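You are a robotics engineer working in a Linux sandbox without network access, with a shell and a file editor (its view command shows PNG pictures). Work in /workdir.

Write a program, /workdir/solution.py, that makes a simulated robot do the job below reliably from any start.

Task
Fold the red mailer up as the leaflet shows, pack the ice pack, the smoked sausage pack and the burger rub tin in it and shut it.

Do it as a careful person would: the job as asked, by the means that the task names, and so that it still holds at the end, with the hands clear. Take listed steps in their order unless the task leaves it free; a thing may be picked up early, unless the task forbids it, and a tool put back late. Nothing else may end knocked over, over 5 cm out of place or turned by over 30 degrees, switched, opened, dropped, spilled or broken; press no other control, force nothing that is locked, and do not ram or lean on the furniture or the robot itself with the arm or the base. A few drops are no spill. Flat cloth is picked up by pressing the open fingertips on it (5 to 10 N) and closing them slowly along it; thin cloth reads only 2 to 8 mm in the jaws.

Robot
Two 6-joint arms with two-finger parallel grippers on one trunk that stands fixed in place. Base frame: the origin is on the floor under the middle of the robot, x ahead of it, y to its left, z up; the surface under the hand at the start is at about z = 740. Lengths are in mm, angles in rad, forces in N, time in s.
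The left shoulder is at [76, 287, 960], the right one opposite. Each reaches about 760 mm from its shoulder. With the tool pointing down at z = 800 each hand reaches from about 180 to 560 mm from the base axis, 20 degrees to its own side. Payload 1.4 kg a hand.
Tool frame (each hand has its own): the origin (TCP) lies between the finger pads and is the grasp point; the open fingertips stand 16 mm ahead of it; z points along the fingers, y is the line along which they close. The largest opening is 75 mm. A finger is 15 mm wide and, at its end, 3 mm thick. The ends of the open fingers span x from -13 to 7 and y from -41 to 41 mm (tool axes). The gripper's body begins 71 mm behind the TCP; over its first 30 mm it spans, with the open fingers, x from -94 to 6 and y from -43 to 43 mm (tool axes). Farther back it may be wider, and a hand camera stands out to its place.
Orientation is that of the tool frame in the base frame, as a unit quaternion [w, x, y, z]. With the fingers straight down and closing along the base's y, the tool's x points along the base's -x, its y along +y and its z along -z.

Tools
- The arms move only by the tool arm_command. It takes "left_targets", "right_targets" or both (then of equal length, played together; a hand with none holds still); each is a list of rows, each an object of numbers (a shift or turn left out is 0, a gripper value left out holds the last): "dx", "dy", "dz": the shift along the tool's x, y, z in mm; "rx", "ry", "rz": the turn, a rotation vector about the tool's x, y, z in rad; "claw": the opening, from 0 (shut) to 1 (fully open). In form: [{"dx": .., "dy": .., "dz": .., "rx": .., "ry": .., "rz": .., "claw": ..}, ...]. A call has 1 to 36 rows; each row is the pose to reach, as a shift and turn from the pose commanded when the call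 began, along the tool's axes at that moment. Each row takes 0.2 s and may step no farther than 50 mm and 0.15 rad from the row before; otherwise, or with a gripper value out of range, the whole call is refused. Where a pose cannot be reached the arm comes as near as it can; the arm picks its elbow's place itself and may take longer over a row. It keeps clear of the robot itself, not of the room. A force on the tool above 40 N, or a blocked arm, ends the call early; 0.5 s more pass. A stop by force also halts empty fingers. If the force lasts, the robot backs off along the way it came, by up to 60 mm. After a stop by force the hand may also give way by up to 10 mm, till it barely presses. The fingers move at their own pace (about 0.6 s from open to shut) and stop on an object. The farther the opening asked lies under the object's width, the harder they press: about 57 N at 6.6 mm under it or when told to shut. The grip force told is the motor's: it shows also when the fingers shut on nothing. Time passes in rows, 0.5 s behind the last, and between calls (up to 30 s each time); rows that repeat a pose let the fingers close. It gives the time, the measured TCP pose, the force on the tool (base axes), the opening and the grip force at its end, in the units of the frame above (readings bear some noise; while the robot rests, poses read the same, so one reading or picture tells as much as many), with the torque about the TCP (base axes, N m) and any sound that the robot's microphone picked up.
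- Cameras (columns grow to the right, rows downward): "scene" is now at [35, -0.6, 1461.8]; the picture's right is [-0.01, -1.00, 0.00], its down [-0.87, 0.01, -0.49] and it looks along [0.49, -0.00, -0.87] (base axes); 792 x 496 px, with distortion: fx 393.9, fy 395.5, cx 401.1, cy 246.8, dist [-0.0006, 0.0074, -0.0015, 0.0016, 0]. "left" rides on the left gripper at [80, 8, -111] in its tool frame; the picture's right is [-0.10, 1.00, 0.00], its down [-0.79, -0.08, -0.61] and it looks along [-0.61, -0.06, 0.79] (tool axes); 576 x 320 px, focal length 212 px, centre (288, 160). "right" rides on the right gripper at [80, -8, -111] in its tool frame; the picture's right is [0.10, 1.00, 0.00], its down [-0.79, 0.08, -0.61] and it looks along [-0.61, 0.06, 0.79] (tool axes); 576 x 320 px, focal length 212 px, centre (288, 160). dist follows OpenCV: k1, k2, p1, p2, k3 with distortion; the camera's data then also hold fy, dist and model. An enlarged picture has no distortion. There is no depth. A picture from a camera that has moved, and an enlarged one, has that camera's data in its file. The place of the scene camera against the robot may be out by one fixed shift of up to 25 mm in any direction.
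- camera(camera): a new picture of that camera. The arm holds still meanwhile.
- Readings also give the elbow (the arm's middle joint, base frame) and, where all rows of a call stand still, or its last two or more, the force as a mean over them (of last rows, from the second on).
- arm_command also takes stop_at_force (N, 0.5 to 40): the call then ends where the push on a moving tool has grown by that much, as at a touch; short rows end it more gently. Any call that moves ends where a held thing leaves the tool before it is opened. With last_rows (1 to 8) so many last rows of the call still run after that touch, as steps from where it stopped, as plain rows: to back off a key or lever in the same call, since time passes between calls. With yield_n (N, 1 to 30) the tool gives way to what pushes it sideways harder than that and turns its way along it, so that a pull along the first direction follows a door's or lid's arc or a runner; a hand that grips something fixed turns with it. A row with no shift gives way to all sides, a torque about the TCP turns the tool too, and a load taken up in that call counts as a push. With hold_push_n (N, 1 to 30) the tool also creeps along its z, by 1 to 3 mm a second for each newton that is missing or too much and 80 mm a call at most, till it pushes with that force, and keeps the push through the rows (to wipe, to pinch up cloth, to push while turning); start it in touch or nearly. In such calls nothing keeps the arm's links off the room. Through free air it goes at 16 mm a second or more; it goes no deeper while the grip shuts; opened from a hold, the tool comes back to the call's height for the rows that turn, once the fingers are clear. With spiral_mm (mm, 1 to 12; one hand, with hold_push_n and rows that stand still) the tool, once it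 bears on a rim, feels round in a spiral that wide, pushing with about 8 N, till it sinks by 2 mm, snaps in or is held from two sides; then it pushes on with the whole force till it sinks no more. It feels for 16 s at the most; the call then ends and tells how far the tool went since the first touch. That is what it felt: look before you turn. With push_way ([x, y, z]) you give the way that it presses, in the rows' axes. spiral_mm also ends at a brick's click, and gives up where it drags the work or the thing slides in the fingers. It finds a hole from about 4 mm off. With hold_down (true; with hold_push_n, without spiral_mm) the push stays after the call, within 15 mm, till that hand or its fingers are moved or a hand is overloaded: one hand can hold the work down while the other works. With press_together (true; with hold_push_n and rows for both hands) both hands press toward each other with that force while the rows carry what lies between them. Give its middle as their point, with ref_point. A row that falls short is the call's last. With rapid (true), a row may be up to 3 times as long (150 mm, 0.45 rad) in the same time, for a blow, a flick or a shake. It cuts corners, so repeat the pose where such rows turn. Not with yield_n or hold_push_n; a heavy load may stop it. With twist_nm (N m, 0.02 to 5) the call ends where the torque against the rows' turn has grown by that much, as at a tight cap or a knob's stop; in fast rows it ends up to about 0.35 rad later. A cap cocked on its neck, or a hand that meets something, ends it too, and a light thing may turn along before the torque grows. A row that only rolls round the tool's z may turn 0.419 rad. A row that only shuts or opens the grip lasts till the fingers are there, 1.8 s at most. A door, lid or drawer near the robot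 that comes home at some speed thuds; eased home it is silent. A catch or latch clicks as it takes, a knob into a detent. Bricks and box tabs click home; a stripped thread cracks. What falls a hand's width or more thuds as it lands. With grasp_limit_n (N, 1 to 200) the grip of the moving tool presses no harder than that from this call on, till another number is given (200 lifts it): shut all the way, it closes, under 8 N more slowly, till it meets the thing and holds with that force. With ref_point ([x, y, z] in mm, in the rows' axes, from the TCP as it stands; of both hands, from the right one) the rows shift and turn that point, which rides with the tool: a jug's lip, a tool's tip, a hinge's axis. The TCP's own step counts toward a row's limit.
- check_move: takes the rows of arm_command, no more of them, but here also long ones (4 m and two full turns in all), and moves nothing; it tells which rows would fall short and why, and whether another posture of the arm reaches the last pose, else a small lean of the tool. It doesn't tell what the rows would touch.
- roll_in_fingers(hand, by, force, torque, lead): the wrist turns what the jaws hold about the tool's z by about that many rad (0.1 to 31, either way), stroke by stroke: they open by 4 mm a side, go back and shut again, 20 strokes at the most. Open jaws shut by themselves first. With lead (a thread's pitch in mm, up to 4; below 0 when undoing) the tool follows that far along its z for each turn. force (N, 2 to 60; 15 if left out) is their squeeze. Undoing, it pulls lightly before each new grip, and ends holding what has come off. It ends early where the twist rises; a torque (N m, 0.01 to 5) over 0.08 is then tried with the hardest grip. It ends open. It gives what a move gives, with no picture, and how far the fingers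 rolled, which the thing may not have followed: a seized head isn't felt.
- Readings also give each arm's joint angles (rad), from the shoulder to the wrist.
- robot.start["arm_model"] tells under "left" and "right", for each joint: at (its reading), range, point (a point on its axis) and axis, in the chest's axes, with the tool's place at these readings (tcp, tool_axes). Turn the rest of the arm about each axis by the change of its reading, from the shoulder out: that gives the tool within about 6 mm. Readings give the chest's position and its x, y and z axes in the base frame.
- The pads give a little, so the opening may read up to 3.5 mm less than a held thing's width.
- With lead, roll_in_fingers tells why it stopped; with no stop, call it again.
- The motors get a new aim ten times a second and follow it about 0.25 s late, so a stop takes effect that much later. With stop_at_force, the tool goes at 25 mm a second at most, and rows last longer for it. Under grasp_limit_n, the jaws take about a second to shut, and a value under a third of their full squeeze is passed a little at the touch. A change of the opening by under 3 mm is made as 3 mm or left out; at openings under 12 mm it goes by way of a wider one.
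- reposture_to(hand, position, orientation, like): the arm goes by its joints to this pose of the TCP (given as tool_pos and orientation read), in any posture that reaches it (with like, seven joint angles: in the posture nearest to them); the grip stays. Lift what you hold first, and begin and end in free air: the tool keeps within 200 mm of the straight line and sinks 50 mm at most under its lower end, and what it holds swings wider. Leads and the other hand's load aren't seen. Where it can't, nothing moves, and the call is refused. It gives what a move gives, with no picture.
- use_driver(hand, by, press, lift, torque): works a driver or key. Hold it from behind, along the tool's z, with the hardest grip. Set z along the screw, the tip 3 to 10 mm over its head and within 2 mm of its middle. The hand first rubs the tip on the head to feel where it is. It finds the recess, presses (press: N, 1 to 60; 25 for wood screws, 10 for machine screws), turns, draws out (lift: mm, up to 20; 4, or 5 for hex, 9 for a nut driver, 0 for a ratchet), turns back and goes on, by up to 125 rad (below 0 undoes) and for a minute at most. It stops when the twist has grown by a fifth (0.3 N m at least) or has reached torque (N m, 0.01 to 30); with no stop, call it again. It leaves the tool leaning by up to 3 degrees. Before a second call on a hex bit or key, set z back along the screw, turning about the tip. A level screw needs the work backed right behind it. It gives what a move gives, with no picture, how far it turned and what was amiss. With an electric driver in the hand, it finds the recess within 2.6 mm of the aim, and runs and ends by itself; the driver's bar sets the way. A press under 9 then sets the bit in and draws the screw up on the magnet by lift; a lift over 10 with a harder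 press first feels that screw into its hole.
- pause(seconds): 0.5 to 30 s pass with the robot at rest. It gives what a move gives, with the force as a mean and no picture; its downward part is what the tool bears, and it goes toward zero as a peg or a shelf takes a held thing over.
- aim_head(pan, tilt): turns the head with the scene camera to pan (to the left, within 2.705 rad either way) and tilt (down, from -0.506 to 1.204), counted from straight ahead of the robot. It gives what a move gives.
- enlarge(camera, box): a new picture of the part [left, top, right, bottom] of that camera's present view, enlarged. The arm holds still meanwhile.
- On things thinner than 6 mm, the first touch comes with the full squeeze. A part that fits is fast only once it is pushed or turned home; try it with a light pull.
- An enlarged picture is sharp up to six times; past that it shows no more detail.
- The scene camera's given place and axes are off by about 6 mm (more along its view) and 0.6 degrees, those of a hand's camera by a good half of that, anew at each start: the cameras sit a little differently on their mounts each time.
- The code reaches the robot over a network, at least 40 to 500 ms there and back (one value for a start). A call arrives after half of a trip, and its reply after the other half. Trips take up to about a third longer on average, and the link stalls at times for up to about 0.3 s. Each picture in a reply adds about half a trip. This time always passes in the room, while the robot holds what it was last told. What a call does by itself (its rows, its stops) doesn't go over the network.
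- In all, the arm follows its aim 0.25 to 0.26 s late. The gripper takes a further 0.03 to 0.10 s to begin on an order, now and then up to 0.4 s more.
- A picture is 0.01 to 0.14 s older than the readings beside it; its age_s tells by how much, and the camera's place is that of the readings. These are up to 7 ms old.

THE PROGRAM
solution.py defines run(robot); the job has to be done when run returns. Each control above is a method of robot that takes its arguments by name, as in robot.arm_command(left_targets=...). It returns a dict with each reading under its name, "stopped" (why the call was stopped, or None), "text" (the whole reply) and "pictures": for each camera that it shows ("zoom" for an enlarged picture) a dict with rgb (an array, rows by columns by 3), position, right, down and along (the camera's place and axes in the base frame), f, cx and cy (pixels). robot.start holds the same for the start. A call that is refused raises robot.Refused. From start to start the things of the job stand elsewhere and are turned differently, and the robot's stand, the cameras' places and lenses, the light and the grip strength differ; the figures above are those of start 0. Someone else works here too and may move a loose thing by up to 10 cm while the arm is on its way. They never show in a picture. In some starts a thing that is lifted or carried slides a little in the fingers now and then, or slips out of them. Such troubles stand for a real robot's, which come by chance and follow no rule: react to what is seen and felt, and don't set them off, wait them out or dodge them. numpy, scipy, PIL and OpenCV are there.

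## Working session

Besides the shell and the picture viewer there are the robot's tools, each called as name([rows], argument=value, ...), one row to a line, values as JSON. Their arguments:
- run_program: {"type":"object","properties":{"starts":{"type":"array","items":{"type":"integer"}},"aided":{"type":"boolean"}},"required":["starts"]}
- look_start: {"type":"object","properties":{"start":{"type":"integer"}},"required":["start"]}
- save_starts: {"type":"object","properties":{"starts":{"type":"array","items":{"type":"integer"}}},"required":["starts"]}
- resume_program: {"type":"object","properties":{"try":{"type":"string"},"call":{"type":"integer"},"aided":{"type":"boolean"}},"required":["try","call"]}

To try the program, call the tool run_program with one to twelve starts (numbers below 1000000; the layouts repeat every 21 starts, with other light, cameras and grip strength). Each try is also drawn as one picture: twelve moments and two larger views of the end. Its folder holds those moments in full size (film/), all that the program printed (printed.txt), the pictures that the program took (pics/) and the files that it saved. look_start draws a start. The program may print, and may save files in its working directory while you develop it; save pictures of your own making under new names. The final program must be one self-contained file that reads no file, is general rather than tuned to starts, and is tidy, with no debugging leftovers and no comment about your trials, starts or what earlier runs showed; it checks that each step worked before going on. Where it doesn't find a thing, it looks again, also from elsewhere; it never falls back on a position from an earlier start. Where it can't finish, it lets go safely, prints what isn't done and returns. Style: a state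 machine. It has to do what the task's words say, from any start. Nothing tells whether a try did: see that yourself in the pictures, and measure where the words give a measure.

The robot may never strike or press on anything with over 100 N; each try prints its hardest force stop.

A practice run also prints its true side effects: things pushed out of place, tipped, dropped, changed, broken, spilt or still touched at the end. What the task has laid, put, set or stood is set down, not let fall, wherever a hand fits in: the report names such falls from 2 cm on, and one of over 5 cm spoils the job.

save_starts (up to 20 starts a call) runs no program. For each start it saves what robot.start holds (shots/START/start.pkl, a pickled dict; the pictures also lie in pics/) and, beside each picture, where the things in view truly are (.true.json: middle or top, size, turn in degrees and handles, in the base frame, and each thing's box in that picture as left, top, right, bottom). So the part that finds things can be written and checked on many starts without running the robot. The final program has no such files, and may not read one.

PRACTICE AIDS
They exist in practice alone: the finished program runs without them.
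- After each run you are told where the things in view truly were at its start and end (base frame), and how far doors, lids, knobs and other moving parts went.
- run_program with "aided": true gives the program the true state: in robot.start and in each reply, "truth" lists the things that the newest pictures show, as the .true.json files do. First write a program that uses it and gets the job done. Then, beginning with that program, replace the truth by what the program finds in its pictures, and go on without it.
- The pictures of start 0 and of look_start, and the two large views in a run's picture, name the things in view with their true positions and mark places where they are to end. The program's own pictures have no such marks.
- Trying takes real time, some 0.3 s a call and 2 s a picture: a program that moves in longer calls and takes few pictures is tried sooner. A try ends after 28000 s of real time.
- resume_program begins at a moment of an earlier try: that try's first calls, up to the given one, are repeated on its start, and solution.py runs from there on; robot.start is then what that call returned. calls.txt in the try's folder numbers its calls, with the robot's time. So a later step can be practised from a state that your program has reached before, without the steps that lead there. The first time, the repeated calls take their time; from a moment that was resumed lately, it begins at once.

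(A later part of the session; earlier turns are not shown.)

```bash
cd /workdir; ls; ls src dev tools; wc -l src/*.py; cat tools/mk3.sh
```

```text
__pycache__
dev
pics
runs
shots
solution.py
src
start0
tools
dev:
Q.pkl
base.py
bot0.py
chk.py
coll.py
d1.py
data1.py
design.py
design2.py
dry.py
dry2.py
dry3.py
e1.py
e10.py
e11.py
e12.py
e13.py
e2.py
e3.py
e4.py
e5.py
e6.py
e7.py
e8.py
e9.py
feas.py
flat.py
g_job_run56.bak
h2.py
h3.py
harness.py
items.py
leaf.py
mk12.py
n.py
off.py
off2.py
q0.py
q12.py
q5.py
reach.py
s1.py
s2.py
s3.py
s4.py
s5.py
s6.py
s7.py
s8.py
scan.py
src_ctx8
stages.py
t0.py
t12.py
t5.py
vfit.py
x.py
x1.py

src:
__pycache__
a_math.py
b_arm.py
c0_mailer.py
c_view.py
c_wfit.py
c_xitems.py
d_body.py
e_hand.py
f_sight.py
g_job.py
h_run.py

tools:
last.sh
lg.sh
mk.sh
mk2.sh
mk3.sh
mont.py
sum.sh
   95 src/a_math.py
  128 src/b_arm.py
   56 src/c0_mailer.py
  165 src/c_view.py
  157 src/c_wfit.py
   70 src/c_xitems.py
  175 src/d_body.py
  177 src/e_hand.py
  150 src/f_sight.py
  740 src/g_job.py
   88 src/h_run.py
 2001 total
#!/bin/bash
# mk3.sh UNTIL_STATE [-r "RUNDIR:CALL ..." [FROM_STATE]]
cd /workdir; U=$1; shift; R="RESUME=None"; F=""
if [ "$1" = -r ]; then R=$(python3 -c "
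import glob,base64,zlib,sys
print('RESUME=',[base64.b64encode(zlib.compress(open(glob.glob('runs/%s*/ck%s.pk'%tuple(a.split(':')))[0],'rb').read())) for a in '$2'.split()])"); F=$3; fi
(cat $(ls src/*.py | LC_ALL=C sort) dev/h3.py $X; echo "UNTIL='$U'; FROM='$F'"; echo "$R") > solution.py; python3 -m py_compile solution.py
```

```bash
cd /workdir; cat src/g_job.py | sed -n 1,400p
```

```text
# ---------------------------------------------------------------- the job

# Where the mailer is worked on: the first of these that leaves the flat lid room, and later the others.
FLAT_PLACES = [Pose([x, y, TABLE], rz(2)) for x, y in ((368, 0), (364, -25), (360, -50), (357, -80))]
WORK = Pose([376, 10, TABLE], rz(2))
EAR_WORK = Pose([360, -60, TABLE], rz(8))
SIDE_WORK = Pose([386, 0, TABLE], rz(0))
ELBOW_ROOM = vec((-160, 300, 0), (120, 300, 0), (270, 190, 0), (345, 110, 0),
                 (345, -110, 0), (270, -190, 0), (120, -300, 0), (-160, -300, 0))
PACKING_LEANS = (26, 16)
BACKED = Pose([0, 0, -62], np.eye(3))

FRONT_FLAT = Flap((-66.5, 50, 0), -U, 67.6, ACROSS)
FRONT = Flap((-66.5, 50, 0), -U, 67.6, rx(-15) @ ACROSS)
FRONT_SWING = Flap((-66.5, 55, 0), -U, 67.6, rx(-25) @ ACROSS)
FRONT_HOLD = Flap((-66.5, 80, 0), -U, 67.6, rx(-44) @ ACROSS)
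FRONT_LOW = Flap((-66.5, 48, 0), -U, 67.6, rx(-54) @ ACROSS)
INNER_FLAT = Flap((-12, 183.1, 0), V, 65.7, DOWN)
INNER = Flap((-12, 183.1, 0), V, 65.7, ry(-30) @ DOWN)
STRADDLE = ry(-42) @ DOWN
ON_SIDE = Spot((-32, 104.7, 72), ry(-48) @ DOWN, PALM, lever=PALM - V * 7)
BESIDE = Spot((-12, 330, 130), ry(-15) @ DOWN)
GUIDING = rz(22) @ rx(-50) @ ACROSS
WING_GRIP = rz(60) @ np.array([[0, 0, -1], [1, 0, 0], [0, -1, 0]], float)


def on_back(angle, s, v):
    """A point on the outside of the back wall and the lid, s from the floor."""
    return vec(66.5 + s * cosd(angle) + 1.4 * sind(angle), v, 1.4 + s * sind(angle) - 1.4 * cosd(angle))


def on_side(outer, inner, r, u):
    """A point of the inner wall, r from its crease, with the two walls at these slopes."""
    v, z = vec(108.2, 1.4) + sum(length * vec(cosd(a), sind(a))
                                 for length, a in ((68, outer), (6.9, (outer + inner) / 2), (r, inner)))
    return vec(u, v, z)


def side_normal(slope):
    return vec(0, -sind(slope), cosd(slope))


def overlap(a, b):
    a, b = (cv2.convexHull(np.array(points[:, :2], "f4")) for points in (a, b))
    return cv2.intersectConvexConvex(a, b)[0] > 1


class Job:
    """The states of the job. Each does one step and tells whether it worked."""

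    def __init__(self, robot):
        self.body, self.mailer, self.items = Body(robot), Mailer(), make_items()
        self.sight = Sight(self.body, self.mailer)
        self.left, self.right = self.hands = [Hand(self.body, self.mailer, name) for name in HANDS]
        self.flat_place, self.stack = None, 4 * U

    def look(self, expected=None, slack=1.0):
        self.sight.look(expected, slack)
        return self.mailer.angles

    # ---- getting ready

    def survey(self):
        for hand in self.hands:
            hand.move(Goal(hand.parking, 75), step=45)
        if not self.sight.find_blank():
            return False
        blank = self.mailer.pose
        for hand in self.hands:
            agreed = self.sight.calibrate(hand)
            self.look()
            moved, self.mailer.pose = self.mailer.off(blank), blank
            if not agreed or max(moved) > 3:
                return False
        self.sight.recentre()
        return True

    def choose_flat_place(self):
        lid = (EDGE_POINTS + 8 * EDGE_NORMALS)[EDGE_POINTS[:, 0] > 60]

        def blocked(place):
            points = place(lid)
            free = self.sight.bare(points) | (redness(self.sight.colours(points)) > 0.1)
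            for item in self.items:
                free |= (np.abs(item.pose.inv()(points)[:, :2]) < (item.length / 2 + 25, item.width / 2 + 25)).all(1)
            free |= np.linalg.norm(points[:, None] - self.mailer.pose(EDGE_POINTS), axis=2).min(1) < 8
            return max((~free).sum(), 3)

        return min(FLAT_PLACES, key=blocked)

    def in_the_way(self, outline):
        way = self.flat_place.minus(self.mailer.pose)
        margin = 15 + 15 * abs(way[5])
        blanks = [self.mailer.pose.moved(way * t)(EDGE_POINTS + margin * EDGE_NORMALS) for t in np.linspace(0, 1, 6)]
        areas = blanks + [self.flat_place(ELBOW_ROOM), WORK(ELBOW_ROOM), EAR_WORK(rectangle(170, 530))]
        return any(overlap(outline, area) for area in areas)

    def clear(self):
        """Set aside the things that lie where the blank or the hands will pass."""
        for _ in range(3):
            self.look()
            if not all([self.sight.find(item) for item in self.items]):
                return False
            self.flat_place = self.flat_place or self.choose_flat_place()
            in_the_way = [item for item in self.items if self.in_the_way(item.outline())]
            for item in in_the_way:
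                self.set_aside(item, self.in_the_way)
            if not in_the_way:
                break
        return True

    def square(self):
        """Both hands press on the blank and slide it to its place. It follows them only in part."""
        place = self.flat_place.shifted(369 - self.flat_place.p[0], 0, 0)
        for _ in range(10):
            self.look(slack=2)
            pose = self.mailer.pose
            way, turn = place.p - pose.p, wrap(place.yaw() - pose.yaw())
            if -20 < way[0] < 5 and abs(way[1]) < 45 and pose.p[1] > -95 and abs(turn) < 10:
                return True
            way = 1.15 * (way + 6 * U - vec(15, 35, 0) * (abs(turn) > 25))
            way = np.r_[way, 0, 0, np.radians(np.clip(1.6 * turn, -40, 40))]
            across = pose.moved(way / 2).R.T @ V

            def tips(share, height, force, pull=0):
                goals = {}
                for hand in self.hands:
                    first, tip, last = (pose.moved(way * t)(45 * U + SIDE[hand.name] * 110 * across) for t in (0, share, 1))
                    R = hand.own(Pose(UP, rz(np.interp(pose.p[0], (290, 350), (5, 35))) @ rx(-45) @ DOWN)).R
                    goals[hand.name] = Goal(Pose(tip + UP * height - R @ TIP, R), 0, pull * unit_rows(last - first) - UP * force, TIP)
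                return goals

            def go(step, *stages):
                self.body.move(step, **{h: [tips(*stage)[h] for stage in stages] for h in HANDS}, grasp_limit_n=200)

            go(45, (0, 110, 0), (0, 25, 0))
            go(10, (0, 5, 0), (0, 5, 6))
            go(12, *[(share, 5, 6, 3) for share in (0.25, 0.5, 0.75, 1)])
            go(12, (0.95, 5, 0), (0.95, 30, 0))
            for hand in self.hands:
                hand.park()
            self.mailer.pose = pose.moved(way * np.repeat([0.85, 0.7], 3))
        return False

    # ---- taking things up and setting them down

    def hand_for(self, thing):
        return self.left if thing.pose.p[1] > 0 else self.right

    def other(self, hand):
        return self.left if hand is self.right else self.right

    def choose_grip(self, hand, pose, leans, twists=(0,)):
        """A thing's frame, turned so that the hand's camera is on its -x side, and the tool's pose in that frame."""
        if pose.R[:, 0] @ (pose.p - self.body.arm[hand.name].base) < 0:
            pose = pose * Pose(np.zeros(3), rz(180))
        for twist, lean, turn in product(twists, leans, (0, 180)):
            R, frame = rz(twist) @ ry(-lean) @ DOWN, pose * Pose(np.zeros(3), rz(turn))
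            grip = Pose(vec(0, 0, 4 + 6 * sind(abs(lean))) - R @ TIP, R)
            if self.can_hold(hand, frame * grip):
                return frame, grip
        return pose, None

    def can_hold(self, hand, tool):
        return self.body.reaches(hand.name, [tool.shifted(0, 0, 100), tool * BACKED, tool.shifted(0, 0, -5)])

    def pick(self, hand, item, grip):
        hand.move(Goal((item.pose * grip * BACKED).shifted(0, 0, 50), 75), step=45)
        for _ in range(3):
            hand.move(item.pose * grip * BACKED, step=30, rest=1)
            seen = self.sight.find_below(hand, item)
            hand.note("over %.2f %s" % (item.score, seen and item.pose.inv()(seen.p)[:2].round()))
            if seen is None:
                return False
            moved, item.pose = np.linalg.norm(seen.p - item.pose.p), seen
            if moved < 15:
                break
        tool = item.pose * grip
        hand.move(tool.shifted(0, 0, 24), step=15)
        hand.settle()
        hand.move(tool.moved(hand.aimed().minus(tool.shifted(0, 0, 24)) * [1, 1, 0, 0, 0, 0]), step=10)
        hand.jaws(0, 6, grasp_limit_n=15)
        hand.note("picked")
        hand.move(tool.shifted(0, 0, 36), step=15)
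        return hand.holds(item.width)

    def put(self, hand, item, tool):
        hand.settle()
        hand.move(tool, Goal(tool, force=-UP * 2), step=6, rest=1)
        hand.note("placed")
        hand.jaws(item.width + 9)

    def free_place(self, hand, item, grip, unfit):
        """A bare piece of the table where the hand can set a thing down and take it up again."""
        base, room = self.body.arm[hand.name].base * (1 - UP), rectangle(item.length + 40, item.width + 60)
        patch = np.vstack([room * (a, b, 0) for a in np.linspace(0.1, 1, 6) for b in np.linspace(0.1, 1, 5)])
        places = []
        for x, y, turn in product(range(300, 600, 20), range(340, 560, 20), (0, -35, 35)):
            middle = vec(x, SIDE[hand.name] * y, TABLE)
            outward = np.degrees(np.arctan2(*(middle - base)[1::-1]))
            if abs(wrap(outward + turn - item.pose.yaw())) < 130:
                cost = np.hypot(x - 400, y - 380) + abs(turn) + 0.3 * np.linalg.norm(middle - item.pose.p)
                places.append((cost, Pose(middle, rz(outward + turn))))
        self.body.scene()
        for _, place in sorted(places, key=lambda p: p[0]):
            own = (np.abs(item.pose.inv()(place(patch))[:, :2]) < (item.length / 2 + 20, item.width / 2 + 20)).all(1)
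            if ((self.sight.bare(place(patch)) | own).all() and not unfit(item.outline(place, 10))
                    and self.can_hold(hand, place * grip) and self.choose_grip(hand, place, PACKING_LEANS)[1]):
                return place
        return None

    def set_aside(self, item, unfit):
        hand = self.hand_for(item)
        item.pose, grip = self.choose_grip(hand, item.pose, PACKING_LEANS + (38, 48, 0, -20), (0, 18, -18))
        place = grip and self.free_place(hand, item, grip, unfit)
        hand.note("aside %s %s" % (item.name[:3], place and (place.p[:2].round(), round(place.yaw()))))
        if place is None:
            return
        if self.pick(hand, item, grip):
            hand.move((place * grip).shifted(0, 0, 36), step=20)
            if hand.holds(item.width):
                hand.move((place * grip).shifted(0, 0, 14), step=15)
                self.put(hand, item, place * grip)
        hand.jaws(75)
        hand.park()

    # ---- the front and the back wall

    def lift_front(self):
        hand = self.hand_for(self.mailer)
        self.other(hand).park()
        for _ in range(4):
            hand.stroke(FRONT_FLAT, self.mailer.angles["front"], 36)
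            if self.look({"front": (20, 12)}, 1.5)["front"] > 20:
                return True
        return False

    def grip_front(self):
        hand = self.left
        self.right.park()
        r = hand.grab(FRONT, self.mailer.angles["front"], -15)
        if not hand.holds(CARD):
            hand.let_go(60, 60)
            self.look({"front": (25, 25)}, 2)
            return False
        hand.move(*[FRONT.gripped(a, r, force=-UP * 5) for a in (80, 90, 100, 116)], step=12, rest=20)
        hand.note("turned")
        hand.move(*[FRONT.gripped(a, r, force=-UP) for a in (100, 85, 72)], step=12, rest=1)
        self.mailer.angles["front"] = 72
        self.carry(hand, self.flat_place)
        return hand.holds(CARD)

    def carry(self, hand, place, within=4.0):
        """The hand that holds the front wall slides the mailer to a place."""
        for k in range(3):
            self.look({"front": (self.mailer.angles["front"], 6)}, 2)
            shift, turn = self.mailer.off(place)
            if shift < within and turn < within / 2 or k == 2:
                break
            grip = self.mailer.pose.inv() * (hand.aimed() if k else self.body.pose(hand.name))
            hand.move((place * grip).shifted(0, 0, k == 0), step=15, rest=1)
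            self.mailer.pose = place

    def regrip_front(self, flap, angle):
        hand = self.left
        hand.move(hand.aimed(), step=12)
        hand.jaws(24)
        hand.move(flap.gripped(angle, 42, 24), step=15)
        hand.jaws(0, 4, grasp_limit_n=200)
        hand.note("regrip")

    def crease_back(self):
        """The right hand pins the back wall, the left swings the floor up against it."""
        self.regrip_front(FRONT_SWING, 70)
        pin = Spot((108, 55, 2), rx(-32) @ ACROSS, HEEL, 0)
        self.right.move(pin.but(UP * 120), pin.but(UP * 12), step=40, grasp_limit_n=200)
        self.right.move(pin, pin.but(force=-UP * 28), step=8)

        def swung(floor, push):
            wall = 72 + 0.5 * floor
            hinge = vec(66.5 - 133 * cosd(floor), 55, 1.4 + 133 * sind(floor))
            force = push * vec(sind(floor), 0, cosd(floor)) + push * floor / 50 * vec(cosd(floor), 0, -sind(floor))
            return Spot(hinge + 42 * FRONT_SWING.way(wall), FRONT_SWING.R(wall - 90), HEEL, 0, force)

        self.left.move(swung(0, 0), swung(15, 1.5), swung(30, 2), swung(45, 2.5), swung(60, 3), swung(72, 3), step=15, rest=15)
        self.left.note("swung")
        self.left.move(swung(55, 1), swung(38, 0), step=15)
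        self.right.move(pin, pin.but((0, 10, 15)), step=10)
        self.right.move(pin.but((0, 130, 110)), step=40)
        self.left.move(*[swung(a, 0) for a in (25, 12, 0)], step=15)
        self.mailer.angles["front"] = 70
        return self.look({"back": (24, 10), "front": (70, 8)}, 2)["back"] > 16

    def stand_front(self):
        self.carry(self.left, WORK, 7)
        self.regrip_front(FRONT_HOLD, 66)
        self.left.move(FRONT_HOLD.gripped(90, 40, 0, -UP * 4), FRONT_HOLD.gripped(90, 40, 0, -UP * 16), step=12)
        self.left.note("down")
        return self.look({"front": (88, 8)})["front"] > 78 and self.left.holds(CARD)

    def fold_ear(self, hand, end):
        """Push an ear of the back wall (end 1) or of the front wall (end -1) far round, so that it stays in."""
        wall, ear = (self.mailer.angles["back"] - 3, "back ear") if end > 0 else (90, "front ear")
        lean = ry(end * (90 - wall))

        def spot(angle, gap=0):
            way, normal = lean @ vec(-end * sind(angle), cosd(angle), 0), lean @ vec(-end * cosd(angle), -sind(angle), 0)
            place = vec(end * 66.5, 105, 0) + lean @ UP * 32 + 42 * way - (gap + (2 if end > 0 else 6)) * normal
            if end > 0:
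                R = rz(max(0.38 * angle, 28 + 0.06 * angle)) @ rx(-54) @ DOWN
            else:
                R = rx(-12 - 0.16 * angle) @ rz(50 - 0.4 * angle) @ DOWN
            return Spot(place, R, HEEL if end > 0 else TIP, 0, (0.8 + angle / 110) * normal)

        start = spot(0, 14 + 10 * (end > 0)).free()
        hand.move(start.but((-28, 60, 45) if end > 0 else (0, 10, 70)), start, step=40, grasp_limit_n=200)
        hand.sweep(spot, [[10, 30, 50, 70, 90], [125, 159]], 15)
        hand.wait(12)
        hand.note("ear")
        clear = spot(78, 8).free()
        hand.move(spot(120).but(force=spot(120).force / 2), spot(98).free(), clear, clear.but((0, 60, 55)), step=25)
        return self.look({hand.part(ear): (80, 35), "back": (self.mailer.angles["back"], 5)})[hand.part(ear)] > 70

    def front_ear(self, hand):
        return self.fold_ear(hand, -1)

    def back_ear(self, hand):
        return self.fold_ear(hand, 1)

    def raise_back(self):
        def behind(angle, force):
            s, v = np.interp(angle, (20, 60), (135, 105)), np.interp(angle, (25, 60), (108, 76))
            R = rz(np.interp(angle, (20, 45, 90), (12, 4, -5))) @ rx(-56) @ DOWN
            return Spot(on_back(angle, s, v), R, vec(6 * sind(angle), -3 * cosd(angle), 16), 0,
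                        force * vec(-sind(angle), 0, cosd(angle)))

        hand, angle = self.right, self.mailer.angles["back"]
        start = behind(angle, 0).but(-UP * 25)
        hand.move(start.but((0, 95, 80)), start.but((0, 75, 0)), step=40)
        hand.move(start, step=20)
        hand.note("under")
        hand.sweep(lambda a: behind(a, 1.5 + a / 40), [[angle + 5, 45, 60], [75, 90], [100, 108]], 18, 1.6, 2)
        hand.wait(15)
        hand.note("swept")
        hand.move(behind(90, 2), behind(70, 0), behind(50, 0).but(V * 15), step=18)
        hand.move(behind(50, 0).but(V * 110), step=30)
        return self.look({"back": (56, 18), "right wing": (12, 12), "lid": (1, 4.5)}, 1.5)["back"] > 48

    def change_hands(self):
        hold = FRONT_SWING.gripped(90, 42, 36)
        self.right.move(hold.drawn_back(90).but(V * 30), hold.drawn_back(45), step=35)
        self.right.move(hold, step=15)
        self.right.jaws(0, 4, grasp_limit_n=200)
        self.right.move(FRONT_SWING.gripped(90, 42, 0, -UP * 16), step=10)
        self.right.note("holds")
        self.left.let_go(30, 70, 14)
        self.left.move(Spot((-20, 230, 130), rx(-45) @ rz(-45) @ DOWN, width=0), step=45)
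        return self.shift_to(EAR_WORK)

    def centre(self):
        return self.shift_to(SIDE_WORK)

    def shift_to(self, place):
        self.carry(self.right, place, 6)
        self.right.move(FRONT_SWING.gripped(90, 42, 0, -UP * 16), step=10)
        return self.right.holds(CARD)

    def clamp(self):
        """The left hand takes over: its palm keeps the front ear down, and its jaws shut on both ears."""
        def behind(angle, force):
            R = rz(np.interp(angle, (40, 90), (24, 0))) @ rx(-56) @ DOWN
            return Spot(on_back(angle, 212, 68), R, HEEL, 0, force * vec(-sind(angle), 0, cosd(angle)))

        holder, pusher = self.left, self.right
        spot = Spot((20, 105, 4), STRADDLE, HEEL, 45)
        holder.move(spot.but((-10, 25, 115)), spot.but((-5, 0, 75)), step=30)
        holder.settle()
        holder.move(spot.but(UP * 12), step=15)
        holder.move(spot.but(width=30), spot.but(width=30, force=-UP * 20, lever=PALM), step=8, rest=1)
        holder.note("palm", HEEL)
        pusher.let_go(30, 70, 14)
        angle = self.look({"back": (self.mailer.angles["back"], 6)})["back"]
        start = behind(angle - 14, 0)
        pusher.move(Spot((-20, 230, 160), rx(-45) @ rz(-45) @ DOWN, width=0), start.but((0, 130, 25)), step=45)
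        pusher.move(start, step=30)
        pusher.note("behind")
        pusher.sweep(lambda a: behind(a, 0.3 + a / 90), [[angle, 80], [93]], 18)
        holder.jaws(0, 6, grasp_limit_n=30)
        holder.note("clamped", HEEL)
        pusher.move(behind(82, 0), behind(82, 0).but(V * 150), step=25)
        return self.look({"back": (88, 10), "right wing": (pusher.angle("wing"), 8)})["back"] > 82

    # ---- the side walls

    def flatten_wing(self, hand):
        """A wing that stands forward would be in the side wall's way."""
        if hand.angle("wing") < 3:
            return True
```

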